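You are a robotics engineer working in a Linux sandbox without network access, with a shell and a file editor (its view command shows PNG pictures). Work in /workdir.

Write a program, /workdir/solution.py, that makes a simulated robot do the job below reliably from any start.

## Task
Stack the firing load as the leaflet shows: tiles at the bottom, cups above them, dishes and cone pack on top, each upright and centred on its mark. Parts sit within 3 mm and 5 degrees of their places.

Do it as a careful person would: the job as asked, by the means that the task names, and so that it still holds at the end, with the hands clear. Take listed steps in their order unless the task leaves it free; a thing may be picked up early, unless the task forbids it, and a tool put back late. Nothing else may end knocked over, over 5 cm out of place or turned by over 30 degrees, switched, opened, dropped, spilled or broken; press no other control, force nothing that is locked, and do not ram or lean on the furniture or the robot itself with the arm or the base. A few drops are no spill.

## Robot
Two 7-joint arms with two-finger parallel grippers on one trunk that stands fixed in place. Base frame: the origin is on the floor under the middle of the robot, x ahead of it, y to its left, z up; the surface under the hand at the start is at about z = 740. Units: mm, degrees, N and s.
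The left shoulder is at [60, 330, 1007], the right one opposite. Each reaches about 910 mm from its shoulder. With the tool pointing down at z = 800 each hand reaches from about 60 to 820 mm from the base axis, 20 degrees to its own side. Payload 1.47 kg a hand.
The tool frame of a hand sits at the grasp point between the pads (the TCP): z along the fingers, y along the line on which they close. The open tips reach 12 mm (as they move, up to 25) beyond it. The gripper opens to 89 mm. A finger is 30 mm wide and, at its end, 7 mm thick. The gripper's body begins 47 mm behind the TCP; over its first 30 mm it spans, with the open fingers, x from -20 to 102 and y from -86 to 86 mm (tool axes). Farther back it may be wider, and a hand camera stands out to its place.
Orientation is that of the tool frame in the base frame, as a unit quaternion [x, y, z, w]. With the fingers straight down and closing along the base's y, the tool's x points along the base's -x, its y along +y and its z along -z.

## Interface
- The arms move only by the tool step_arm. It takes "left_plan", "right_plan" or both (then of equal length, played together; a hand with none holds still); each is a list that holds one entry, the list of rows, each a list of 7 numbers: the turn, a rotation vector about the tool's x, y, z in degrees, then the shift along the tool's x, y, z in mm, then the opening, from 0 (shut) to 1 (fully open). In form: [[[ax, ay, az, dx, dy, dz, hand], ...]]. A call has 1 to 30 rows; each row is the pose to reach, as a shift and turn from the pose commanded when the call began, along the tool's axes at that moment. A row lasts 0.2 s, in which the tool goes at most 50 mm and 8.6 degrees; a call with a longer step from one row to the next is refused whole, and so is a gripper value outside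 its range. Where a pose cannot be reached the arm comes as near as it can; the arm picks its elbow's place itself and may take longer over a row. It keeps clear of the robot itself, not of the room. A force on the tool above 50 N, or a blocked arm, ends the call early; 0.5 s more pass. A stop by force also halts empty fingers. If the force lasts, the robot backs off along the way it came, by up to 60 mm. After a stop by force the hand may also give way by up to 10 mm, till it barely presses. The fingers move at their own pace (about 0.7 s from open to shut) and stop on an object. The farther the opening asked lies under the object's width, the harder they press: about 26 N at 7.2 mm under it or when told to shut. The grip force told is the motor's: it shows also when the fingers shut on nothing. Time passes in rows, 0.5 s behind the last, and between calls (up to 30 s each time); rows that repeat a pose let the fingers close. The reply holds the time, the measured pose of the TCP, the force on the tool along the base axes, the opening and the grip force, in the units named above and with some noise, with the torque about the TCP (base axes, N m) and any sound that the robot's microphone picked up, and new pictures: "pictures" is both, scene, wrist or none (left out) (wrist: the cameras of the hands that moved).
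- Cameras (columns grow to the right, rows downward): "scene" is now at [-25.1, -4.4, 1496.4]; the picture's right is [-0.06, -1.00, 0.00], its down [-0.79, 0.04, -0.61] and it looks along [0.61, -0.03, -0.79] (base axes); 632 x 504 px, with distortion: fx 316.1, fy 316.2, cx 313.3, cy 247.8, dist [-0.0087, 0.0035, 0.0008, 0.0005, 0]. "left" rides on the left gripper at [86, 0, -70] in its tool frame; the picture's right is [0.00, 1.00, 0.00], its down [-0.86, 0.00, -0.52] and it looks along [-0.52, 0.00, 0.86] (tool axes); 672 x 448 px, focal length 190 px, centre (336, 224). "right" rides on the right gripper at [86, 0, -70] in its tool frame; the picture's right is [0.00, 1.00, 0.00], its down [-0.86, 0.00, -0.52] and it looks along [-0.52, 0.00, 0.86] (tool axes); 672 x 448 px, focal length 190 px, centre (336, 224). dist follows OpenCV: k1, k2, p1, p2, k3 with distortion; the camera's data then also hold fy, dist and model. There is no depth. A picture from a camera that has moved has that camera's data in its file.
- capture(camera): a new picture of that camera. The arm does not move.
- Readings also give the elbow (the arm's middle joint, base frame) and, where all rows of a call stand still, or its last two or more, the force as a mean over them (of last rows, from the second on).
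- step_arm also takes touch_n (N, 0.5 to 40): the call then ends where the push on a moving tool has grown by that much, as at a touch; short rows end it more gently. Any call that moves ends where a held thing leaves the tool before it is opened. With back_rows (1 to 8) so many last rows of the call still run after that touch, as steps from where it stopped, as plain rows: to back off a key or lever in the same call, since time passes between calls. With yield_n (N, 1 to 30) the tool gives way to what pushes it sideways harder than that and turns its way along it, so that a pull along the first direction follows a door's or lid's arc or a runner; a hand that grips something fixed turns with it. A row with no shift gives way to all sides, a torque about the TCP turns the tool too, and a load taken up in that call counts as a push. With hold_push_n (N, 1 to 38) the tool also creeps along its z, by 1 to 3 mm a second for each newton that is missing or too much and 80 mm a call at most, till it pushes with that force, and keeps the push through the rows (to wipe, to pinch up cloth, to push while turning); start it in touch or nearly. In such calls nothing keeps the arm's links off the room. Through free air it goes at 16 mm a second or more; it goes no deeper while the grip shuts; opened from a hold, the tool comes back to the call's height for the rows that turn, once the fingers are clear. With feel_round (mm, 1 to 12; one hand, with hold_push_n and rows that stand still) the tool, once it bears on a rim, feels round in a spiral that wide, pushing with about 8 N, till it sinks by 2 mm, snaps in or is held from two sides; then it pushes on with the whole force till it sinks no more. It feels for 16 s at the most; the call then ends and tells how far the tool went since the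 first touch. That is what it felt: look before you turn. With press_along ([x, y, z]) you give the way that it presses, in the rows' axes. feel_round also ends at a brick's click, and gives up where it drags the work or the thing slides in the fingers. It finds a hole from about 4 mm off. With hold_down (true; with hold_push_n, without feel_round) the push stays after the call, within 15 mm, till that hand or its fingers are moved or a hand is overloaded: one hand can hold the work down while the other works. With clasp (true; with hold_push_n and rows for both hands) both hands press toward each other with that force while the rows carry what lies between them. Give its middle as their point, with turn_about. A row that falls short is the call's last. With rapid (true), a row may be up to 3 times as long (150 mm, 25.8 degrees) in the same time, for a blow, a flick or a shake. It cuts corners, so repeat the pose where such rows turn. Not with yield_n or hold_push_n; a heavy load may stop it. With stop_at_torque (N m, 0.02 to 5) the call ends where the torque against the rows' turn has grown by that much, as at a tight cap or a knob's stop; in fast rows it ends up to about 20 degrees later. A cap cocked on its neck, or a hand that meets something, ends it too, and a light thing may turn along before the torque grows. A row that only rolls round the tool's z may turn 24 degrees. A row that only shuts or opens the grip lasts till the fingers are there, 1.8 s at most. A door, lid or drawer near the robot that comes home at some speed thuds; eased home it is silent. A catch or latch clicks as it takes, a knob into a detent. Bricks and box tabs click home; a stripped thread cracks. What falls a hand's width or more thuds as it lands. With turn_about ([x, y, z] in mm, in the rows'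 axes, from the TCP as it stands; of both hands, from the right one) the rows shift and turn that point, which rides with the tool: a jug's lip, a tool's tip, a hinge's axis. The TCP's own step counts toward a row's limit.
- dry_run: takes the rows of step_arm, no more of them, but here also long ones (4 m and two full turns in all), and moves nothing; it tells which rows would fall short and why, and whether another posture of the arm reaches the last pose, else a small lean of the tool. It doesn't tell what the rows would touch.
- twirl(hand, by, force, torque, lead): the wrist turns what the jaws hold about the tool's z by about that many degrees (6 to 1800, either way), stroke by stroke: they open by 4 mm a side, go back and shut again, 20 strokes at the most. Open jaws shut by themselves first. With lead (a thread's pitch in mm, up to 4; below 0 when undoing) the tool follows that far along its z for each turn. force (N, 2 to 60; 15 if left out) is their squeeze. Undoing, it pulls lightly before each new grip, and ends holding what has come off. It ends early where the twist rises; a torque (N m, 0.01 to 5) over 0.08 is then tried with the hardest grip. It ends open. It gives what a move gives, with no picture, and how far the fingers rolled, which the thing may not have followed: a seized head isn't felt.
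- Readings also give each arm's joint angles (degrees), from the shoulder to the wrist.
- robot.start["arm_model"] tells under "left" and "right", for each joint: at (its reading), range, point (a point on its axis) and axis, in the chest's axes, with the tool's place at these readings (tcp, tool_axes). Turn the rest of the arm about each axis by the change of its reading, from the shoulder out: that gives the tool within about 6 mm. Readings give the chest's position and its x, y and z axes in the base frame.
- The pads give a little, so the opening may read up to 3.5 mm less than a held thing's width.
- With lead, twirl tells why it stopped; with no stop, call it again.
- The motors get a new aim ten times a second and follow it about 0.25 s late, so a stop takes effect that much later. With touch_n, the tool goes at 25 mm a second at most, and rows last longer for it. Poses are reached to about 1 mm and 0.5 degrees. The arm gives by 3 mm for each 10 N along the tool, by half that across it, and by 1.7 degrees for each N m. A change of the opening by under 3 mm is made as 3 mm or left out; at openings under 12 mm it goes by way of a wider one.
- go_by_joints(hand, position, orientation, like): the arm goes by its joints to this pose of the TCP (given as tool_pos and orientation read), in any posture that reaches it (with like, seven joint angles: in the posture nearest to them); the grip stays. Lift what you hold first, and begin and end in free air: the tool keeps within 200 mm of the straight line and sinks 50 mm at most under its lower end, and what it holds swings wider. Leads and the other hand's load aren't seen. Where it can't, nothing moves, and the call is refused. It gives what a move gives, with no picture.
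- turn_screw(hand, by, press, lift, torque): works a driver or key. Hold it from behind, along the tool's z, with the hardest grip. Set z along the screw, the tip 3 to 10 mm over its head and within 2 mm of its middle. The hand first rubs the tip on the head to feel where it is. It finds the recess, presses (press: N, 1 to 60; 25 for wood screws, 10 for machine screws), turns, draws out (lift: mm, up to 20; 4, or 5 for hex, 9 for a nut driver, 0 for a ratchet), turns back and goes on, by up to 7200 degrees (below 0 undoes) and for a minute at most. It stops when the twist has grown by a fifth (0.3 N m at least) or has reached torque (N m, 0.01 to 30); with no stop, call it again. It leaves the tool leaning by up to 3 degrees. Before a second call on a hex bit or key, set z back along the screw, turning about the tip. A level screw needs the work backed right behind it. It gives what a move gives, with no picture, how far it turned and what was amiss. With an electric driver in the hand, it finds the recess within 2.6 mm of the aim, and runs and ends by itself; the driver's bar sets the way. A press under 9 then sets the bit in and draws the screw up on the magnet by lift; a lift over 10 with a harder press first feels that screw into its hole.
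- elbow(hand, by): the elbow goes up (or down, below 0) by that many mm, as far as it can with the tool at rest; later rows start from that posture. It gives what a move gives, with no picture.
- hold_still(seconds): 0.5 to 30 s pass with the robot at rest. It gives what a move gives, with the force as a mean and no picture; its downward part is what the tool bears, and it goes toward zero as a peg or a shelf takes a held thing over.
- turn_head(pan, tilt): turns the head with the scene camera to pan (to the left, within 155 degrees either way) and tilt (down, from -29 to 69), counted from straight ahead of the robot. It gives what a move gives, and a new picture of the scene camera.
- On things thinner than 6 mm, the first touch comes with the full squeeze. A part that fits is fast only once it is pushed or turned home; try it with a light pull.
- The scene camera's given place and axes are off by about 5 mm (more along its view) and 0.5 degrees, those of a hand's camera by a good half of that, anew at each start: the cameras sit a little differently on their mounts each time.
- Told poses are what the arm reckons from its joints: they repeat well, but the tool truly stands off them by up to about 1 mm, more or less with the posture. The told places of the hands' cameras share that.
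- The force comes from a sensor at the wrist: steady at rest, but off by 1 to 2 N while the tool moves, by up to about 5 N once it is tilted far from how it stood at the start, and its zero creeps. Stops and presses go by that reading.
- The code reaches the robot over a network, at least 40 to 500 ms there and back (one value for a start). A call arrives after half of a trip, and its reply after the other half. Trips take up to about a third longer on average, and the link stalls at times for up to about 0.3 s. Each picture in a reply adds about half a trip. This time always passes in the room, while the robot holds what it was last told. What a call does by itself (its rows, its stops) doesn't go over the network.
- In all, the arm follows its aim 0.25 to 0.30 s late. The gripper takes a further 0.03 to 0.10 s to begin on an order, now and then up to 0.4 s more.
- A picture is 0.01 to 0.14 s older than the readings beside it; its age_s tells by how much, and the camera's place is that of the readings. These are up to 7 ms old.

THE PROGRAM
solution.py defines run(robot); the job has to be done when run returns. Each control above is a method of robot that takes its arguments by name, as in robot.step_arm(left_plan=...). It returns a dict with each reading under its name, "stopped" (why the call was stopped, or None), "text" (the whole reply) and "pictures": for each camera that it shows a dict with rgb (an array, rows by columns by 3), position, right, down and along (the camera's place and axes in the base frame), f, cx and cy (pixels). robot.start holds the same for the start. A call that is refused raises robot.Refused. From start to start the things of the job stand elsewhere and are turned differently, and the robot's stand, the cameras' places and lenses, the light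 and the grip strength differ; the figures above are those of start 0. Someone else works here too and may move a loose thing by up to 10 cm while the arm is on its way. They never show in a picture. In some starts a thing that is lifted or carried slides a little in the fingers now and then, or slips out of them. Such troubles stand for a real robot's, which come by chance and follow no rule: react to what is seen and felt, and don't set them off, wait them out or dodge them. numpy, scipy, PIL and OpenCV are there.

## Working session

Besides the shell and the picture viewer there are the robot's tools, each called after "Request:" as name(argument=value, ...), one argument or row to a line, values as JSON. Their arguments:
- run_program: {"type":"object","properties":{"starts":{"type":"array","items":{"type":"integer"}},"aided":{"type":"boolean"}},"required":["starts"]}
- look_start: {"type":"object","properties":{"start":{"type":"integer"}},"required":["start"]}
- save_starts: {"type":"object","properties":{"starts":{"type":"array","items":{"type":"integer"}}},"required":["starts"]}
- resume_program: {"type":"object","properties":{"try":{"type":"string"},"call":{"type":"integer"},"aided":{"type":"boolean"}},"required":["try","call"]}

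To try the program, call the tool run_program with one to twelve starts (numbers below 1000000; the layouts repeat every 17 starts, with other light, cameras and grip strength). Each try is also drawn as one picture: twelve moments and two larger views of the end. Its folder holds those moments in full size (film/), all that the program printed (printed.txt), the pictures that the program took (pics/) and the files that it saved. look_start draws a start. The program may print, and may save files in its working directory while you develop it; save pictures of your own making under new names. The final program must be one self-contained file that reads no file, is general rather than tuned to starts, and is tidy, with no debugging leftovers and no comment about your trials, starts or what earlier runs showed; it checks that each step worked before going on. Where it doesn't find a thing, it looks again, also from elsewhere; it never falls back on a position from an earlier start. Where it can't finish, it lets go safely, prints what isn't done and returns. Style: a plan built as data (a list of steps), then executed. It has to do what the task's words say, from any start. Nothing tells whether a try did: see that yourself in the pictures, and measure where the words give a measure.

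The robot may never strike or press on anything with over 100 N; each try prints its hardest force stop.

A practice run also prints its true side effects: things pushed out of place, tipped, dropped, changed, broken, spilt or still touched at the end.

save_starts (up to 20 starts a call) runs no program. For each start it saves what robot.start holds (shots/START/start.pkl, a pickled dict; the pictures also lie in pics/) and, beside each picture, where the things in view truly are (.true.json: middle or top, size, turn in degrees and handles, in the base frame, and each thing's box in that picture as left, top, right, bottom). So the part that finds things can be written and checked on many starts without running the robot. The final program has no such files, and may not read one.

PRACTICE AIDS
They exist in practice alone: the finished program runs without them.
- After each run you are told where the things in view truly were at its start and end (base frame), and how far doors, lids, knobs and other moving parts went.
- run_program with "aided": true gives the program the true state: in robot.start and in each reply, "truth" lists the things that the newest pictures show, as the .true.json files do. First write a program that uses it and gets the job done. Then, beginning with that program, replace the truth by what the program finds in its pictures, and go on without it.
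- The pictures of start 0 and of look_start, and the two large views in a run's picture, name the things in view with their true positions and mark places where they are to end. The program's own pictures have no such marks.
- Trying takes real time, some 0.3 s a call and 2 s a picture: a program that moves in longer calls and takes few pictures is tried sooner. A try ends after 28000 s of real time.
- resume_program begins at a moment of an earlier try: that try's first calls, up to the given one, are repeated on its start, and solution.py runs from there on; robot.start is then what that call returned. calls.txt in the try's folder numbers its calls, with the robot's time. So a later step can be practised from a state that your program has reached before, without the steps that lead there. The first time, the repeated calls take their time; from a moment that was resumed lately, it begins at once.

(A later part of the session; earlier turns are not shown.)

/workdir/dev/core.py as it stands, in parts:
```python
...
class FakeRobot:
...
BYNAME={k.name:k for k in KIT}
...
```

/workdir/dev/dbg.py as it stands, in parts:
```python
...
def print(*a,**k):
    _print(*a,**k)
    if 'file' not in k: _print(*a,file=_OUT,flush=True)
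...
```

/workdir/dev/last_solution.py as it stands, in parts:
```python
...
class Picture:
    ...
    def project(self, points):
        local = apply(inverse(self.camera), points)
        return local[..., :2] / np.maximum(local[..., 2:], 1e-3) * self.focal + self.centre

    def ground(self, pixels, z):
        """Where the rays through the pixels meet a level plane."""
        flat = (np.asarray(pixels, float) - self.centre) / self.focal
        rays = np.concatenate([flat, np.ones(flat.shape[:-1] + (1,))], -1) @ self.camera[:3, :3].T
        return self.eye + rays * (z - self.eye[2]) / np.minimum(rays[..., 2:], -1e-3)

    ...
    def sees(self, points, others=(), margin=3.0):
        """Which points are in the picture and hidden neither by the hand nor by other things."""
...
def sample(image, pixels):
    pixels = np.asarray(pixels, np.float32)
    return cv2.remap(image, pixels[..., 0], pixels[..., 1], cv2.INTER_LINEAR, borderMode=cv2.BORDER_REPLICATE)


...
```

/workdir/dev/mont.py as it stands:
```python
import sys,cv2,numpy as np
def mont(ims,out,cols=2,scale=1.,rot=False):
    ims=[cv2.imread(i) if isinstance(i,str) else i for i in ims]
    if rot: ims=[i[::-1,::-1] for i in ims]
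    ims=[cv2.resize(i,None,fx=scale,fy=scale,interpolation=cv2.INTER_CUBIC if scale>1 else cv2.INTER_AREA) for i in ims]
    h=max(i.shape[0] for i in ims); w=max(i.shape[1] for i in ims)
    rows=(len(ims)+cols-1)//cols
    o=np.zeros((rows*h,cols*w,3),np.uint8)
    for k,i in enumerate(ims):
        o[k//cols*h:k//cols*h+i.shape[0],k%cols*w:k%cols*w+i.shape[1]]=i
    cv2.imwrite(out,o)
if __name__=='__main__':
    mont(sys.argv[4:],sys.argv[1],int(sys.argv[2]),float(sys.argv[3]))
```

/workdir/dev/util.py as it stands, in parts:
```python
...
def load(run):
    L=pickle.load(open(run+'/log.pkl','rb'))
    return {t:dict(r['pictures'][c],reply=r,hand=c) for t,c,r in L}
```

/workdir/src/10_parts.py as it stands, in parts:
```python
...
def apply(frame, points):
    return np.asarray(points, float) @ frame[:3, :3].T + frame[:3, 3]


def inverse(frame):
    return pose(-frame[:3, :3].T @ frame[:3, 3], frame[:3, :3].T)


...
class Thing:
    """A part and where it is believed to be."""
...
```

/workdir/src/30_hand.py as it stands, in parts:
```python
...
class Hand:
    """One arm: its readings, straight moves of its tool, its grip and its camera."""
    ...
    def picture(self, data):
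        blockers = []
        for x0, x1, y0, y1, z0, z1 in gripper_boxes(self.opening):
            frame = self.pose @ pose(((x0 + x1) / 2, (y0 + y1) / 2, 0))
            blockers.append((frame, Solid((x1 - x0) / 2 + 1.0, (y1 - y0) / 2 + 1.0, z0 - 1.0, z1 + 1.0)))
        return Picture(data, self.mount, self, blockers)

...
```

Request:
run_program(
  starts=[4,6,7,8,9,10,11,12,13,14,15,16],
  aided=true,
)

```text
start 4: the program ran to its end; ended at 78 s after 29 calls; force stops 0; side effects: none; picture: runs/011_start4/film.png
truly, at the start (base frame, mm): bottom kiln shelf middle [632.0, 173.0, 750.0], turned -77.0 degrees; unfired pink tile middle [448.0, -11.0, 744.0], turned -96.0 degrees; unfired pink tile middle [376.0, -160.0, 744.0], turned 170.0 degrees; short kiln prop middle [486.0, 260.0, 761.0], turned -102.0 degrees; short kiln prop middle [424.0, 275.0, 761.0], turned 96.0 degrees; short kiln prop middle [558.0, 436.0, 761.0], turned -21.0 degrees; slotted kiln shelf middle [680.0, 436.0, 745.0], turned 90.0 degrees; unfired teal cup middle [520.0, 12.0, 762.0], turned 18.0 degrees; unfired teal cup middle [459.0, -128.0, 762.0], turned 33.0 degrees; tall kiln prop middle [386.0, 324.0, 776.0], turned 89.0 degrees; tall kiln prop middle [473.0, 203.0, 776.0], turned -125.0 degrees; tall kiln prop middle [500.0, 359.0, 776.0], turned -78.0 degrees; slotted kiln shelf middle [686.0, -182.0, 745.0], turned -11.0 degrees; unfired yellow dish middle [407.0, -261.0, 750.0], turned 154.0 degrees; unfired yellow dish middle [512.0, -235.0, 750.0], turned -180.0 degrees; cone pack middle [451.0, 115.0, 758.0], turned 19.0 degrees
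truly, at the end (base frame, mm): bottom kiln shelf middle [632.0, 173.0, 750.0], turned -77.0 degrees; unfired pink tile middle [448.0, -11.0, 744.0], turned -96.0 degrees; unfired pink tile middle [376.0, -160.0, 744.0], turned 170.0 degrees; short kiln prop middle [486.0, 260.0, 761.0], turned -102.0 degrees; short kiln prop middle [424.0, 275.0, 761.0], turned 96.0 degrees; short kiln prop middle [558.0, 436.0, 761.0], turned -21.0 degrees; slotted kiln shelf middle [680.0, 436.0, 745.0], turned 90.0 degrees; unfired teal cup middle [520.0, 12.0, 762.0], turned 18.0 degrees; unfired teal cup middle [459.0, -128.0, 762.0], turned 33.0 degrees; tall kiln prop middle [386.0, 324.0, 776.0], turned 89.0 degrees; tall kiln prop middle [473.0, 203.0, 776.0], turned -125.0 degrees; tall kiln prop middle [500.0, 359.0, 776.0], turned -78.0 degrees; slotted kiln shelf middle [686.0, -182.0, 745.0], turned -11.0 degrees; unfired yellow dish middle [407.0, -261.0, 750.0], turned 154.0 degrees; unfired yellow dish middle [512.0, -235.0, 750.0], turned -180.0 degrees; cone pack middle [451.0, 115.0, 758.0], turned 19.0 degrees
cpu 4 pictures 12

start 6: the program ran to its end; ended at 79 s after 29 calls; force stops 0; side effects: none; picture: runs/011_start6/film.png
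truly, at the start (base frame, mm): bottom kiln shelf middle [596.0, 23.0, 750.0], turned -8.0 degrees; unfired pink tile middle [384.0, -135.0, 744.0], turned -83.0 degrees; unfired pink tile middle [353.0, -215.0, 744.0], turned 176.0 degrees; short kiln prop middle [441.0, 274.0, 761.0], turned 142.0 degrees; short kiln prop middle [392.0, 232.0, 761.0], turned -15.0 degrees; short kiln prop middle [342.0, 254.0, 761.0], turned -38.0 degrees; slotted kiln shelf middle [606.0, 258.0, 745.0], turned -91.0 degrees; unfired teal cup middle [622.0, -123.0, 762.0], turned 82.0 degrees; unfired teal cup middle [457.0, -128.0, 762.0], turned -120.0 degrees; tall kiln prop middle [412.0, 71.0, 776.0], turned 150.0 degrees; tall kiln prop middle [439.0, 151.0, 776.0], turned 75.0 degrees; tall kiln prop middle [448.0, 399.0, 776.0], turned -158.0 degrees; slotted kiln shelf middle [649.0, -308.0, 745.0], turned -177.0 degrees; unfired yellow dish middle [430.0, -260.0, 750.0], turned 112.0 degrees; unfired yellow dish middle [396.0, -393.0, 750.0], turned -25.0 degrees; cone pack middle [427.0, -22.0, 758.0], turned 94.0 degrees
truly, at the end (base frame, mm): bottom kiln shelf middle [596.0, 23.0, 750.0], turned -8.0 degrees; unfired pink tile middle [384.0, -135.0, 744.0], turned -83.0 degrees; unfired pink tile middle [353.0, -215.0, 744.0], turned 176.0 degrees; short kiln prop middle [441.0, 274.0, 761.0], turned 142.0 degrees; short kiln prop middle [392.0, 232.0, 761.0], turned -15.0 degrees; short kiln prop middle [342.0, 254.0, 761.0], turned -38.0 degrees; slotted kiln shelf middle [606.0, 258.0, 745.0], turned -91.0 degrees; unfired teal cup middle [622.0, -123.0, 762.0], turned 82.0 degrees; unfired teal cup middle [457.0, -128.0, 762.0], turned -120.0 degrees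; tall kiln prop middle [412.0, 71.0, 776.0], turned 150.0 degrees; tall kiln prop middle [439.0, 151.0, 776.0], turned 75.0 degrees; tall kiln prop middle [448.0, 399.0, 776.0], turned -158.0 degrees; slotted kiln shelf middle [649.0, -308.0, 745.0], turned -177.0 degrees; unfired yellow dish middle [430.0, -260.0, 750.0], turned 112.0 degrees; unfired yellow dish middle [396.0, -393.0, 750.0], turned -25.0 degrees; cone pack middle [427.0, -22.0, 758.0], turned 94.0 degrees
cpu 4 pictures 12

start 7: the program ran to its end; ended at 82 s after 29 calls; force stops 0; side effects: none; picture: runs/011_start7/film.png
truly, at the start (base frame, mm): bottom kiln shelf middle [622.0, 31.0, 750.0], turned 83.0 degrees; unfired pink tile middle [461.0, -174.0, 744.0], turned 96.0 degrees; unfired pink tile middle [415.0, -253.0, 744.0], turned 22.0 degrees; short kiln prop middle [474.0, 110.0, 761.0], turned -88.0 degrees; short kiln prop middle [433.0, 10.0, 761.0], turned -117.0 degrees; short kiln prop middle [492.0, 4.0, 761.0], turned -161.0 degrees; slotted kiln shelf middle [648.0, 261.0, 745.0], turned 169.0 degrees; unfired teal cup middle [530.0, -150.0, 762.0], turned -89.0 degrees; unfired teal cup middle [523.0, -290.0, 762.0], turned -90.0 degrees; tall kiln prop middle [423.0, -50.0, 776.0], turned 64.0 degrees; tall kiln prop middle [484.0, 187.0, 776.0], turned -107.0 degrees; tall kiln prop middle [424.0, 91.0, 776.0], turned -20.0 degrees; slotted kiln shelf middle [664.0, -221.0, 745.0], turned -84.0 degrees; unfired yellow dish middle [542.0, -475.0, 750.0], turned 85.0 degrees; unfired yellow dish middle [512.0, -368.0, 750.0], turned -134.0 degrees; cone pack middle [402.0, -112.0, 758.0], turned -5.0 degrees
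truly, at the end (base frame, mm): bottom kiln shelf middle [622.0, 31.0, 750.0], turned 83.0 degrees; unfired pink tile middle [461.0, -174.0, 744.0], turned 96.0 degrees; unfired pink tile middle [415.0, -253.0, 744.0], turned 22.0 degrees; short kiln prop middle [474.0, 110.0, 761.0], turned -88.0 degrees; short kiln prop middle [433.0, 10.0, 761.0], turned -117.0 degrees; short kiln prop middle [492.0, 4.0, 761.0], turned -161.0 degrees; slotted kiln shelf middle [648.0, 261.0, 745.0], turned 169.0 degrees; unfired teal cup middle [530.0, -150.0, 762.0], turned -89.0 degrees; unfired teal cup middle [523.0, -290.0, 762.0], turned -90.0 degrees; tall kiln prop middle [423.0, -50.0, 776.0], turned 64.0 degrees; tall kiln prop middle [484.0, 187.0, 776.0], turned -107.0 degrees; tall kiln prop middle [424.0, 91.0, 776.0], turned -20.0 degrees; slotted kiln shelf middle [664.0, -221.0, 745.0], turned -84.0 degrees; unfired yellow dish middle [542.0, -475.0, 750.0], turned 85.0 degrees; unfired yellow dish middle [512.0, -368.0, 750.0], turned -134.0 degrees; cone pack middle [402.0, -112.0, 758.0], turned -5.0 degrees
cpu 5 pictures 12

start 8: the program ran to its end; ended at 76 s after 29 calls; force stops 0; side effects: none; picture: runs/011_start8/film.png
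truly, at the start (base frame, mm): bottom kiln shelf middle [580.0, -2.0, 750.0], turned -91.0 degrees; unfired pink tile middle [352.0, -164.0, 744.0], turned -8.0 degrees; unfired pink tile middle [354.0, -277.0, 744.0], turned 12.0 degrees; short kiln prop middle [374.0, -96.0, 761.0], turned -26.0 degrees; short kiln prop middle [414.0, 276.0, 761.0], turned -8.0 degrees; short kiln prop middle [505.0, 139.0, 761.0], turned 11.0 degrees; slotted kiln shelf middle [557.0, 292.0, 745.0], turned 53.0 degrees; unfired teal cup middle [467.0, -171.0, 762.0], turned -142.0 degrees; unfired teal cup middle [481.0, -276.0, 762.0], turned -126.0 degrees; tall kiln prop middle [393.0, 136.0, 776.0], turned -108.0 degrees; tall kiln prop middle [540.0, -202.0, 776.0], turned -46.0 degrees; tall kiln prop middle [371.0, 46.0, 776.0], turned 68.0 degrees; slotted kiln shelf middle [664.0, -365.0, 745.0], turned 100.0 degrees; unfired yellow dish middle [440.0, -458.0, 750.0], turned -145.0 degrees; unfired yellow dish middle [530.0, -387.0, 750.0], turned -78.0 degrees; cone pack middle [432.0, 78.0, 758.0], turned 93.0 degrees
truly, at the end (base frame, mm): bottom kiln shelf middle [580.0, -2.0, 750.0], turned -91.0 degrees; unfired pink tile middle [352.0, -164.0, 744.0], turned -8.0 degrees; unfired pink tile middle [354.0, -277.0, 744.0], turned 12.0 degrees; short kiln prop middle [374.0, -96.0, 761.0], turned -26.0 degrees; short kiln prop middle [414.0, 276.0, 761.0], turned -8.0 degrees; short kiln prop middle [505.0, 139.0, 761.0], turned 11.0 degrees; slotted kiln shelf middle [557.0, 292.0, 745.0], turned 53.0 degrees; unfired teal cup middle [467.0, -171.0, 762.0], turned -142.0 degrees; unfired teal cup middle [481.0, -276.0, 762.0], turned -126.0 degrees; tall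 kiln prop middle [393.0, 136.0, 776.0], turned -108.0 degrees; tall kiln prop middle [540.0, -202.0, 776.0], turned -46.0 degrees; tall kiln prop middle [371.0, 46.0, 776.0], turned 68.0 degrees; slotted kiln shelf middle [664.0, -365.0, 745.0], turned 100.0 degrees; unfired yellow dish middle [440.0, -458.0, 750.0], turned -145.0 degrees; unfired yellow dish middle [530.0, -387.0, 750.0], turned -78.0 degrees; cone pack middle [432.0, 78.0, 758.0], turned 93.0 degrees
cpu 4 pictures 12

start 9: the program ran to its end; ended at 79 s after 29 calls; force stops 0; side effects: none; picture: runs/011_start9/film.png
truly, at the start (base frame, mm): bottom kiln shelf middle [594.0, 67.0, 750.0], turned -174.0 degrees; unfired pink tile middle [420.0, -177.0, 744.0], turned 47.0 degrees; unfired pink tile middle [408.0, -265.0, 744.0], turned 43.0 degrees; short kiln prop middle [643.0, -107.0, 761.0], turned 106.0 degrees; short kiln prop middle [530.0, 203.0, 761.0], turned -147.0 degrees; short kiln prop middle [406.0, 171.0, 761.0], turned 32.0 degrees; slotted kiln shelf middle [651.0, 306.0, 745.0], turned 91.0 degrees; unfired teal cup middle [529.0, -152.0, 762.0], turned -120.0 degrees; unfired teal cup middle [545.0, -275.0, 762.0], turned -127.0 degrees; tall kiln prop middle [619.0, -53.0, 776.0], turned -10.0 degrees; tall kiln prop middle [472.0, -74.0, 776.0], turned -57.0 degrees; tall kiln prop middle [456.0, 118.0, 776.0], turned 76.0 degrees; slotted kiln shelf middle [679.0, -286.0, 745.0], turned 88.0 degrees; unfired yellow dish middle [407.0, -427.0, 750.0], turned 88.0 degrees; unfired yellow dish middle [497.0, -401.0, 750.0], turned 52.0 degrees; cone pack middle [391.0, -40.0, 758.0], turned 9.0 degrees
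truly, at the end (base frame, mm): bottom kiln shelf middle [594.0, 67.0, 750.0], turned -174.0 degrees; unfired pink tile middle [420.0, -177.0, 744.0], turned 47.0 degrees; unfired pink tile middle [408.0, -265.0, 744.0], turned 43.0 degrees; short kiln prop middle [643.0, -107.0, 761.0], turned 106.0 degrees; short kiln prop middle [530.0, 203.0, 761.0], turned -147.0 degrees; short kiln prop middle [406.0, 171.0, 761.0], turned 32.0 degrees; slotted kiln shelf middle [651.0, 306.0, 745.0], turned 91.0 degrees; unfired teal cup middle [529.0, -152.0, 762.0], turned -120.0 degrees; unfired teal cup middle [545.0, -275.0, 762.0], turned -127.0 degrees; tall kiln prop middle [619.0, -53.0, 776.0], turned -10.0 degrees; tall kiln prop middle [472.0, -74.0, 776.0], turned -57.0 degrees; tall kiln prop middle [456.0, 118.0, 776.0], turned 76.0 degrees; slotted kiln shelf middle [679.0, -286.0, 745.0], turned 88.0 degrees; unfired yellow dish middle [407.0, -427.0, 750.0], turned 88.0 degrees; unfired yellow dish middle [497.0, -401.0, 750.0], turned 52.0 degrees; cone pack middle [391.0, -40.0, 758.0], turned 9.0 degrees
cpu 4 pictures 12

start 10: the program ran to its end; ended at 77 s after 29 calls; force stops 0; side effects: none; picture: runs/011_start10/film.png
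truly, at the start (base frame, mm): bottom kiln shelf middle [578.0, 84.0, 750.0], turned -91.0 degrees; unfired pink tile middle [393.0, 19.0, 744.0], turned -55.0 degrees; unfired pink tile middle [377.0, -86.0, 744.0], turned 107.0 degrees; short kiln prop middle [428.0, 370.0, 761.0], turned 131.0 degrees; short kiln prop middle [465.0, 178.0, 761.0], turned -131.0 degrees; short kiln prop middle [350.0, 242.0, 761.0], turned 107.0 degrees; slotted kiln shelf middle [603.0, 289.0, 745.0], turned -180.0 degrees; unfired teal cup middle [454.0, -71.0, 762.0], turned 50.0 degrees; unfired teal cup middle [450.0, -183.0, 762.0], turned 103.0 degrees; tall kiln prop middle [371.0, 459.0, 776.0], turned 152.0 degrees; tall kiln prop middle [393.0, 305.0, 776.0], turned 39.0 degrees; tall kiln prop middle [398.0, 256.0, 776.0], turned 127.0 degrees; slotted kiln shelf middle [604.0, -195.0, 745.0], turned -90.0 degrees; unfired yellow dish middle [357.0, -234.0, 750.0], turned -18.0 degrees; unfired yellow dish middle [455.0, -323.0, 750.0], turned 144.0 degrees; cone pack middle [389.0, 183.0, 758.0], turned 31.0 degrees
truly, at the end (base frame, mm): bottom kiln shelf middle [578.0, 84.0, 750.0], turned -91.0 degrees; unfired pink tile middle [393.0, 19.0, 744.0], turned -55.0 degrees; unfired pink tile middle [377.0, -86.0, 744.0], turned 107.0 degrees; short kiln prop middle [428.0, 370.0, 761.0], turned 131.0 degrees; short kiln prop middle [465.0, 178.0, 761.0], turned -131.0 degrees; short kiln prop middle [350.0, 242.0, 761.0], turned 107.0 degrees; slotted kiln shelf middle [603.0, 289.0, 745.0], turned -180.0 degrees; unfired teal cup middle [454.0, -71.0, 762.0], turned 50.0 degrees; unfired teal cup middle [450.0, -183.0, 762.0], turned 103.0 degrees; tall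 kiln prop middle [371.0, 459.0, 776.0], turned 152.0 degrees; tall kiln prop middle [393.0, 305.0, 776.0], turned 39.0 degrees; tall kiln prop middle [398.0, 256.0, 776.0], turned 127.0 degrees; slotted kiln shelf middle [604.0, -195.0, 745.0], turned -90.0 degrees; unfired yellow dish middle [357.0, -234.0, 750.0], turned -18.0 degrees; unfired yellow dish middle [455.0, -323.0, 750.0], turned 144.0 degrees; cone pack middle [389.0, 183.0, 758.0], turned 31.0 degrees
cpu 5 pictures 12

start 11: the program ran to its end; ended at 75 s after 29 calls; force stops 0; side effects: none; picture: runs/011_start11/film.png
truly, at the start (base frame, mm): bottom kiln shelf middle [598.0, 55.0, 750.0], turned -108.0 degrees; unfired pink tile middle [436.0, -145.0, 744.0], turned -141.0 degrees; unfired pink tile middle [429.0, -246.0, 744.0], turned -131.0 degrees; short kiln prop middle [407.0, 164.0, 761.0], turned -78.0 degrees; short kiln prop middle [602.0, 224.0, 761.0], turned 157.0 degrees; short kiln prop middle [447.0, 71.0, 761.0], turned -62.0 degrees; slotted kiln shelf middle [673.0, 350.0, 745.0], turned 164.0 degrees; unfired teal cup middle [645.0, -141.0, 762.0], turned -116.0 degrees; unfired teal cup middle [531.0, -151.0, 762.0], turned -90.0 degrees; tall kiln prop middle [499.0, 426.0, 776.0], turned 91.0 degrees; tall kiln prop middle [523.0, 332.0, 776.0], turned -168.0 degrees; tall kiln prop middle [394.0, 56.0, 776.0], turned -19.0 degrees; slotted kiln shelf middle [683.0, -319.0, 745.0], turned -36.0 degrees; unfired yellow dish middle [497.0, -392.0, 750.0], turned 151.0 degrees; unfired yellow dish middle [504.0, -238.0, 750.0], turned -89.0 degrees; cone pack middle [432.0, -41.0, 758.0], turned 90.0 degrees
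truly, at the end (base frame, mm): bottom kiln shelf middle [598.0, 55.0, 750.0], turned -108.0 degrees; unfired pink tile middle [436.0, -145.0, 744.0], turned -141.0 degrees; unfired pink tile middle [429.0, -246.0, 744.0], turned -131.0 degrees; short kiln prop middle [407.0, 164.0, 761.0], turned -78.0 degrees; short kiln prop middle [602.0, 224.0, 761.0], turned 157.0 degrees; short kiln prop middle [447.0, 71.0, 761.0], turned -62.0 degrees; slotted kiln shelf middle [673.0, 350.0, 745.0], turned 164.0 degrees; unfired teal cup middle [645.0, -141.0, 762.0], turned -116.0 degrees; unfired teal cup middle [531.0, -151.0, 762.0], turned -90.0 degrees; tall kiln prop middle [499.0, 426.0, 776.0], turned 91.0 degrees; tall kiln prop middle [523.0, 332.0, 776.0], turned -168.0 degrees; tall kiln prop middle [394.0, 56.0, 776.0], turned -19.0 degrees; slotted kiln shelf middle [683.0, -319.0, 745.0], turned -36.0 degrees; unfired yellow dish middle [497.0, -392.0, 750.0], turned 151.0 degrees; unfired yellow dish middle [504.0, -238.0, 750.0], turned -89.0 degrees; cone pack middle [432.0, -41.0, 758.0], turned 90.0 degrees
cpu 3 pictures 12

start 12: the program ran to its end; ended at 76 s after 29 calls; force stops 0; side effects: none; picture: runs/011_start12/film.png
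truly, at the start (base frame, mm): bottom kiln shelf middle [612.0, 9.0, 750.0], turned -98.0 degrees; unfired pink tile middle [528.0, -306.0, 744.0], turned 5.0 degrees; unfired pink tile middle [440.0, -297.0, 744.0], turned -31.0 degrees; short kiln prop middle [416.0, 127.0, 761.0], turned 105.0 degrees; short kiln prop middle [427.0, 220.0, 761.0], turned -145.0 degrees; short kiln prop middle [537.0, 367.0, 761.0], turned -93.0 degrees; slotted kiln shelf middle [631.0, 252.0, 745.0], turned -8.0 degrees; unfired teal cup middle [609.0, -240.0, 762.0], turned -104.0 degrees; unfired teal cup middle [522.0, -172.0, 762.0], turned -119.0 degrees; tall kiln prop middle [410.0, 280.0, 776.0], turned 5.0 degrees; tall kiln prop middle [475.0, -77.0, 776.0], turned -172.0 degrees; tall kiln prop middle [452.0, -13.0, 776.0], turned -26.0 degrees; slotted kiln shelf middle [704.0, -401.0, 745.0], turned -85.0 degrees; unfired yellow dish middle [400.0, -465.0, 750.0], turned -108.0 degrees; unfired yellow dish middle [535.0, -443.0, 750.0], turned 19.0 degrees; cone pack middle [426.0, -187.0, 758.0], turned 154.0 degrees
truly, at the end (base frame, mm): bottom kiln shelf middle [612.0, 9.0, 750.0], turned -98.0 degrees; unfired pink tile middle [528.0, -306.0, 744.0], turned 5.0 degrees; unfired pink tile middle [440.0, -297.0, 744.0], turned -31.0 degrees; short kiln prop middle [416.0, 127.0, 761.0], turned 105.0 degrees; short kiln prop middle [427.0, 220.0, 761.0], turned -145.0 degrees; short kiln prop middle [537.0, 367.0, 761.0], turned -93.0 degrees; slotted kiln shelf middle [631.0, 252.0, 745.0], turned -8.0 degrees; unfired teal cup middle [609.0, -240.0, 762.0], turned -104.0 degrees; unfired teal cup middle [522.0, -172.0, 762.0], turned -119.0 degrees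; tall kiln prop middle [410.0, 280.0, 776.0], turned 5.0 degrees; tall kiln prop middle [475.0, -77.0, 776.0], turned -172.0 degrees; tall kiln prop middle [452.0, -13.0, 776.0], turned -26.0 degrees; slotted kiln shelf middle [704.0, -401.0, 745.0], turned -85.0 degrees; unfired yellow dish middle [400.0, -465.0, 750.0], turned -108.0 degrees; unfired yellow dish middle [535.0, -443.0, 750.0], turned 19.0 degrees; cone pack middle [426.0, -187.0, 758.0], turned 154.0 degrees
cpu 4 pictures 12

start 13: the program ran to its end; ended at 87 s after 29 calls; force stops 0; side effects: none; picture: runs/011_start13/film.png
truly, at the start (base frame, mm): bottom kiln shelf middle [659.0, -20.0, 750.0], turned -90.0 degrees; unfired pink tile middle [507.0, -27.0, 744.0], turned -77.0 degrees; unfired pink tile middle [541.0, -110.0, 744.0], turned 167.0 degrees; short kiln prop middle [430.0, 161.0, 761.0], turned -164.0 degrees; short kiln prop middle [530.0, 254.0, 761.0], turned -158.0 degrees; short kiln prop middle [443.0, 326.0, 761.0], turned -77.0 degrees; slotted kiln shelf middle [697.0, 275.0, 745.0], turned -84.0 degrees; unfired teal cup middle [651.0, -206.0, 762.0], turned -95.0 degrees; unfired teal cup middle [573.0, -214.0, 762.0], turned -95.0 degrees; tall kiln prop middle [546.0, 32.0, 776.0], turned 113.0 degrees; tall kiln prop middle [473.0, 241.0, 776.0], turned -10.0 degrees; tall kiln prop middle [692.0, 111.0, 776.0], turned 77.0 degrees; slotted kiln shelf middle [800.0, -335.0, 745.0], turned 2.0 degrees; unfired yellow dish middle [476.0, -318.0, 750.0], turned 165.0 degrees; unfired yellow dish middle [612.0, -312.0, 750.0], turned -79.0 degrees; cone pack middle [551.0, 182.0, 758.0], turned 55.0 degrees
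truly, at the end (base frame, mm): bottom kiln shelf middle [659.0, -20.0, 750.0], turned -90.0 degrees; unfired pink tile middle [507.0, -27.0, 744.0], turned -77.0 degrees; unfired pink tile middle [541.0, -110.0, 744.0], turned 167.0 degrees; short kiln prop middle [430.0, 161.0, 761.0], turned -164.0 degrees; short kiln prop middle [530.0, 254.0, 761.0], turned -158.0 degrees; short kiln prop middle [443.0, 326.0, 761.0], turned -77.0 degrees; slotted kiln shelf middle [697.0, 275.0, 745.0], turned -84.0 degrees; unfired teal cup middle [651.0, -206.0, 762.0], turned -95.0 degrees; unfired teal cup middle [573.0, -214.0, 762.0], turned -95.0 degrees; tall kiln prop middle [546.0, 32.0, 776.0], turned 113.0 degrees; tall kiln prop middle [473.0, 241.0, 776.0], turned -10.0 degrees; tall kiln prop middle [692.0, 111.0, 776.0], turned 77.0 degrees; slotted kiln shelf middle [800.0, -335.0, 745.0], turned 2.0 degrees; unfired yellow dish middle [476.0, -318.0, 750.0], turned 165.0 degrees; unfired yellow dish middle [612.0, -312.0, 750.0], turned -79.0 degrees; cone pack middle [551.0, 182.0, 758.0], turned 55.0 degrees
cpu 4 pictures 12

start 14: the program ran to its end; ended at 81 s after 29 calls; force stops 0; side effects: none; picture: runs/011_start14/film.png
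truly, at the start (base frame, mm): bottom kiln shelf middle [655.0, 23.0, 750.0], turned 86.0 degrees; unfired pink tile middle [488.0, -99.0, 744.0], turned -75.0 degrees; unfired pink tile middle [559.0, -140.0, 744.0], turned -82.0 degrees; short kiln prop middle [495.0, 54.0, 761.0], turned 75.0 degrees; short kiln prop middle [787.0, 47.0, 761.0], turned 16.0 degrees; short kiln prop middle [456.0, 279.0, 761.0], turned -112.0 degrees; slotted kiln shelf middle [601.0, 286.0, 745.0], turned 8.0 degrees; unfired teal cup middle [659.0, -147.0, 762.0], turned -92.0 degrees; unfired teal cup middle [573.0, -211.0, 762.0], turned -175.0 degrees; tall kiln prop middle [747.0, 246.0, 776.0], turned 54.0 degrees; tall kiln prop middle [537.0, 119.0, 776.0], turned -163.0 degrees; tall kiln prop middle [436.0, 200.0, 776.0], turned 9.0 degrees; slotted kiln shelf middle [724.0, -300.0, 745.0], turned -87.0 degrees; unfired yellow dish middle [482.0, -309.0, 750.0], turned 22.0 degrees; unfired yellow dish middle [570.0, -317.0, 750.0], turned -72.0 degrees; cone pack middle [522.0, -3.0, 758.0], turned 30.0 degrees
truly, at the end (base frame, mm): bottom kiln shelf middle [655.0, 23.0, 750.0], turned 86.0 degrees; unfired pink tile middle [488.0, -99.0, 744.0], turned -75.0 degrees; unfired pink tile middle [559.0, -140.0, 744.0], turned -82.0 degrees; short kiln prop middle [495.0, 54.0, 761.0], turned 75.0 degrees; short kiln prop middle [787.0, 47.0, 761.0], turned 16.0 degrees; short kiln prop middle [456.0, 279.0, 761.0], turned -112.0 degrees; slotted kiln shelf middle [601.0, 286.0, 745.0], turned 8.0 degrees; unfired teal cup middle [659.0, -147.0, 762.0], turned -92.0 degrees; unfired teal cup middle [573.0, -211.0, 762.0], turned -175.0 degrees; tall kiln prop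 middle [747.0, 246.0, 776.0], turned 54.0 degrees; tall kiln prop middle [537.0, 119.0, 776.0], turned -163.0 degrees; tall kiln prop middle [436.0, 200.0, 776.0], turned 9.0 degrees; slotted kiln shelf middle [724.0, -300.0, 745.0], turned -87.0 degrees; unfired yellow dish middle [482.0, -309.0, 750.0], turned 22.0 degrees; unfired yellow dish middle [570.0, -317.0, 750.0], turned -72.0 degrees; cone pack middle [522.0, -3.0, 758.0], turned 30.0 degrees
cpu 4 pictures 12

start 15: the program ran to its end; ended at 78 s after 29 calls; force stops 0; side effects: none; picture: runs/011_start15/film.png
truly, at the start (base frame, mm): bottom kiln shelf middle [699.0, -31.0, 750.0], turned 175.0 degrees; unfired pink tile middle [471.0, -190.0, 744.0], turned -134.0 degrees; unfired pink tile middle [465.0, -297.0, 744.0], turned -131.0 degrees; short kiln prop middle [529.0, 359.0, 761.0], turned -89.0 degrees; short kiln prop middle [453.0, 165.0, 761.0], turned 160.0 degrees; short kiln prop middle [524.0, 130.0, 761.0], turned -139.0 degrees; slotted kiln shelf middle [683.0, 272.0, 745.0], turned 179.0 degrees; unfired teal cup middle [602.0, -190.0, 762.0], turned -20.0 degrees; unfired teal cup middle [543.0, -303.0, 762.0], turned 82.0 degrees; tall kiln prop middle [763.0, 107.0, 776.0], turned 35.0 degrees; tall kiln prop middle [500.0, 26.0, 776.0], turned -65.0 degrees; tall kiln prop middle [537.0, -84.0, 776.0], turned 142.0 degrees; slotted kiln shelf middle [708.0, -363.0, 745.0], turned 176.0 degrees; unfired yellow dish middle [428.0, -387.0, 750.0], turned -92.0 degrees; unfired yellow dish middle [518.0, -396.0, 750.0], turned -72.0 degrees; cone pack middle [476.0, -92.0, 758.0], turned -119.0 degrees
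truly, at the end (base frame, mm): bottom kiln shelf middle [699.0, -31.0, 750.0], turned 175.0 degrees; unfired pink tile middle [471.0, -190.0, 744.0], turned -134.0 degrees; unfired pink tile middle [465.0, -297.0, 744.0], turned -131.0 degrees; short kiln prop middle [529.0, 359.0, 761.0], turned -89.0 degrees; short kiln prop middle [453.0, 165.0, 761.0], turned 160.0 degrees; short kiln prop middle [524.0, 130.0, 761.0], turned -139.0 degrees; slotted kiln shelf middle [683.0, 272.0, 745.0], turned 179.0 degrees; unfired teal cup middle [602.0, -190.0, 762.0], turned -20.0 degrees; unfired teal cup middle [543.0, -303.0, 762.0], turned 82.0 degrees; tall kiln prop middle [763.0, 107.0, 776.0], turned 35.0 degrees; tall kiln prop middle [500.0, 26.0, 776.0], turned -65.0 degrees; tall kiln prop middle [537.0, -84.0, 776.0], turned 142.0 degrees; slotted kiln shelf middle [708.0, -363.0, 745.0], turned 176.0 degrees; unfired yellow dish middle [428.0, -387.0, 750.0], turned -92.0 degrees; unfired yellow dish middle [518.0, -396.0, 750.0], turned -72.0 degrees; cone pack middle [476.0, -92.0, 758.0], turned -119.0 degrees
cpu 3 pictures 12

start 16: the program ran to its end; ended at 87 s after 29 calls; force stops 0; side effects: none; picture: runs/011_start16/film.png
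truly, at the start (base frame, mm): bottom kiln shelf middle [550.0, 43.0, 750.0], turned -92.0 degrees; unfired pink tile middle [355.0, 25.0, 744.0], turned -56.0 degrees; unfired pink tile middle [358.0, -170.0, 744.0], turned -67.0 degrees; short kiln prop middle [482.0, 236.0, 761.0], turned 128.0 degrees; short kiln prop middle [431.0, 231.0, 761.0], turned -56.0 degrees; short kiln prop middle [432.0, 149.0, 761.0], turned 38.0 degrees; slotted kiln shelf middle [601.0, 306.0, 745.0], turned -92.0 degrees; unfired teal cup middle [507.0, -112.0, 762.0], turned -117.0 degrees; unfired teal cup middle [555.0, -241.0, 762.0], turned -95.0 degrees; tall kiln prop middle [600.0, -112.0, 776.0], turned -22.0 degrees; tall kiln prop middle [411.0, 384.0, 776.0], turned 60.0 degrees; tall kiln prop middle [345.0, 262.0, 776.0], turned 133.0 degrees; slotted kiln shelf middle [692.0, -325.0, 745.0], turned 80.0 degrees; unfired yellow dish middle [363.0, -365.0, 750.0], turned -139.0 degrees; unfired yellow dish middle [479.0, -266.0, 750.0], turned -70.0 degrees; cone pack middle [428.0, 23.0, 758.0], turned -141.0 degrees
truly, at the end (base frame, mm): bottom kiln shelf middle [550.0, 43.0, 750.0], turned -92.0 degrees; unfired pink tile middle [355.0, 25.0, 744.0], turned -56.0 degrees; unfired pink tile middle [358.0, -170.0, 744.0], turned -67.0 degrees; short kiln prop middle [482.0, 236.0, 761.0], turned 128.0 degrees; short kiln prop middle [431.0, 231.0, 761.0], turned -56.0 degrees; short kiln prop middle [432.0, 149.0, 761.0], turned 38.0 degrees; slotted kiln shelf middle [601.0, 306.0, 745.0], turned -92.0 degrees; unfired teal cup middle [507.0, -112.0, 762.0], turned -117.0 degrees; unfired teal cup middle [555.0, -241.0, 762.0], turned -95.0 degrees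; tall kiln prop middle [600.0, -112.0, 776.0], turned -22.0 degrees; tall kiln prop middle [411.0, 384.0, 776.0], turned 60.0 degrees; tall kiln prop middle [345.0, 262.0, 776.0], turned 133.0 degrees; slotted kiln shelf middle [692.0, -325.0, 745.0], turned 80.0 degrees; unfired yellow dish middle [363.0, -365.0, 750.0], turned -139.0 degrees; unfired yellow dish middle [479.0, -266.0, 750.0], turned -70.0 degrees; cone pack middle [428.0, 23.0, 758.0], turned -141.0 degrees
cpu 3 pictures 12
```

```bash
cd /workdir; cat >> dev/core.py <<'E'
def load_some(run,idx,calibrated=False):
    d=pickle.load(open(run+'/log.pkl','rb')); r=FakeRobot(pickle.load(open('/workdir/shots/0/start.pkl','rb')))
    H={h:Hand(r,h) for h in('left','right')}; out=[]
    for i in idx:
        e=d['log'][i]
        h=H[e['hand']]; h.pose,h.opening=e['tool'],e['opening']; T=e['told']
        p=h.picture(dict(rgb=cv2.imdecode(e['png'],1),f=e['focal'][0],cx=336,cy=224,position=T[:3,3],right=T[:3,0],down=T[:3,1],along=T[:3,2]))
        p.entry=e; p.index=i; p.truth=e.get('truth'); p.things=[Thing(BYNAME[n],P,s) for n,P,s in e['things']]; out.append(p)
        if calibrated: h.mount[:]=e['mount']
    return out,H
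def survey_runs():
    return sorted(glob.glob('/workdir/runs/010_*')+glob.glob('/workdir/runs/011_*'),key=lambda r:int(r.split('start')[-1]))
E
cat > dev/o1.py <<'E'
import sys; sys.path.insert(0,'/workdir/dev')
from core import *
ims=[]
for run in ['runs/011_start14','runs/011_start10']:
    P,H=load_some(run,range(12))
    xs=np.arange(1000,240,-2.); ys=np.arange(700,-700,-2.)
    G=np.stack(np.meshgrid(xs,ys,indexing='ij'),-1); G=np.concatenate([G,np.full(G.shape[:2]+(1,),741.)],-1)
    S=[];V=[];T=[]
    for p in P:
        px=p.project(G); loc=apply(inverse(p.camera),G)
        v=p.sees(G.reshape(-1,3)).reshape(G.shape[:2])&(loc[...,2]>10)
        S.append(sample(p.rgb,px).astype(np.float32)); V.append(v)
        L=np.log(cv2.GaussianBlur(p.rgb.astype(np.float32),(0,0),.7)+8)
        F=np.stack([L[...,0]-L[...,2],L[...,1]-(L[...,0]+L[...,2])/2,L.mean(-1)],-1)
        f=sample(F,px); m=v&(G[...,0]>330)&(G[...,0]<700)&(np.abs(G[...,1])<400)
        ref=np.median(f[m],0); f=f-ref; print(ref,end='')
        T.append(v*np.exp(-.5*((f[...,0]/.06)**2+(f[...,1]/.03)**2+(np.maximum(f[...,2]-.15,0)/.1)**2+(np.minimum(f[...,2]+.6,0)/.2)**2)))
    print()
    S=np.array(S);V=np.array(V);T=np.array(T)
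    S[~V]=np.nan
    ims+=[np.nan_to_num(np.nanmedian(S,0))[...,::-1].astype(np.uint8),cv2.cvtColor((np.sort(T,0)[-1]*255).astype(np.uint8),8)]
mont(ims,'dev/a.png',2,1)
E
time python3 dev/o1.py 2>&1 | grep -v Warn
```

```text
[0.06 0.02 5.  ][0.05 0.02 4.99][0.03 0.02 4.99][0.03 0.02 4.86][0.04 0.02 4.78][0.03 0.02 4.98][-0.03  0.02  4.95][-0.03  0.03  4.82][-0.01  0.02  4.96][-0.    0.02  4.95][-0.03  0.02  4.91][-0.02  0.03  4.9 ]
[0.03 0.02 4.73][0.03 0.02 4.73][0.03 0.02 4.66][0.03 0.02 4.71][0.03 0.02 4.75][0.15 0.02 4.8 ][0.11 0.01 4.86][0.11 0.01 4.86][0.13 0.01 4.88][0.16 0.01 4.87][0.12 0.01 4.81][0.22 0.01 4.87]
real	0m6.966s
user	0m11.348s
sys	0m0.922s
```

View /workdir/dev/a.png

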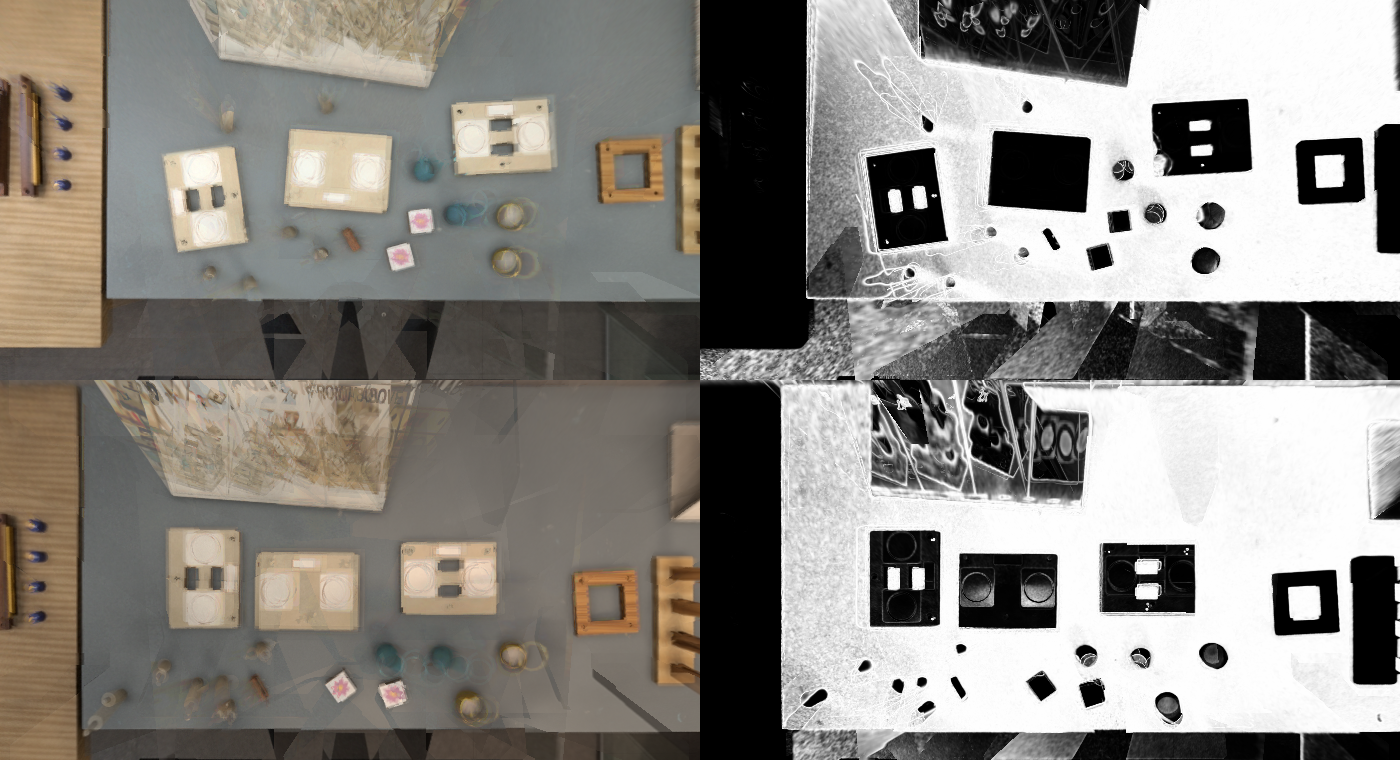

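```bash
cd /workdir; cat > dev/o2.py <<'E'
import sys; sys.path.insert(0,'/workdir/dev')
from core import *
def tones(p,z=740):
    L=np.log(cv2.GaussianBlur(p.rgb.astype(np.float32),(0,0),.7)+8)
    F=np.stack([L[...,0]-L[...,2],L[...,1]-(L[...,0]+L[...,2])/2,L.mean(-1)],-1)
    small=cv2.resize(F,None,fx=1/4,fy=1/4,interpolation=cv2.INTER_AREA)
    px=np.stack(np.meshgrid(np.arange(small.shape[1]),np.arange(small.shape[0])),-1)*4+1.5
    G=p.ground(px,z)
    on=p.sees(G.reshape(-1,3)).reshape(px.shape[:2])&(G[...,0]>310)&(G[...,0]<900)&(np.abs(G[...,1])<600)
    S=small[on]
    S=S[(S[:,2]>np.median(S[:,2])-.5)]
    ref=np.median(S[S[:,0]<np.percentile(S[:,0],60)],0)
    field=np.broadcast_to(ref,small.shape)
    for tol in ((.08,.025,.25),(.05,.02,.2),(.05,.02,.2)):
        w=(on*np.exp(-.5*(((small-field)/tol)**2).sum(-1))).astype(np.float32)[...,None]
        num=cv2.GaussianBlur(w*small,(0,0),7); den=cv2.GaussianBlur(w,(0,0),7)[...,None]
        num2=cv2.GaussianBlur(w*small,(0,0),25); den2=cv2.GaussianBlur(w,(0,0),25)[...,None]
        field=(num+.05*num2+.002*ref)/(den+.05*den2+.002)
    return F-cv2.resize(field.astype(np.float32),(p.width,p.height))
if __name__=='__main__':
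  ims=[]
  for run,i in [('runs/011_start14',0),('runs/011_start10',7),('runs/011_start10',11),('runs/011_start13',1),('runs/011_start8',4)]:
    p=load_some(run,[i])[0][0]
    f=tones(p)
    g=lambda x:cv2.applyColorMap(np.clip(x*255,0,255).astype(np.uint8),cv2.COLORMAP_JET)
    ims+=[p.rgb[...,::-1],g(f[...,0]/.8+.5),g(f[...,2]/1.6+.5)]
  mont(ims,'dev/a.png',3,.7,rot=True)
E
time python3 dev/o2.py 2>&1 | grep -v Warn
```

```text
real	0m0.916s
user	0m0.978s
sys	0m0.099s
```

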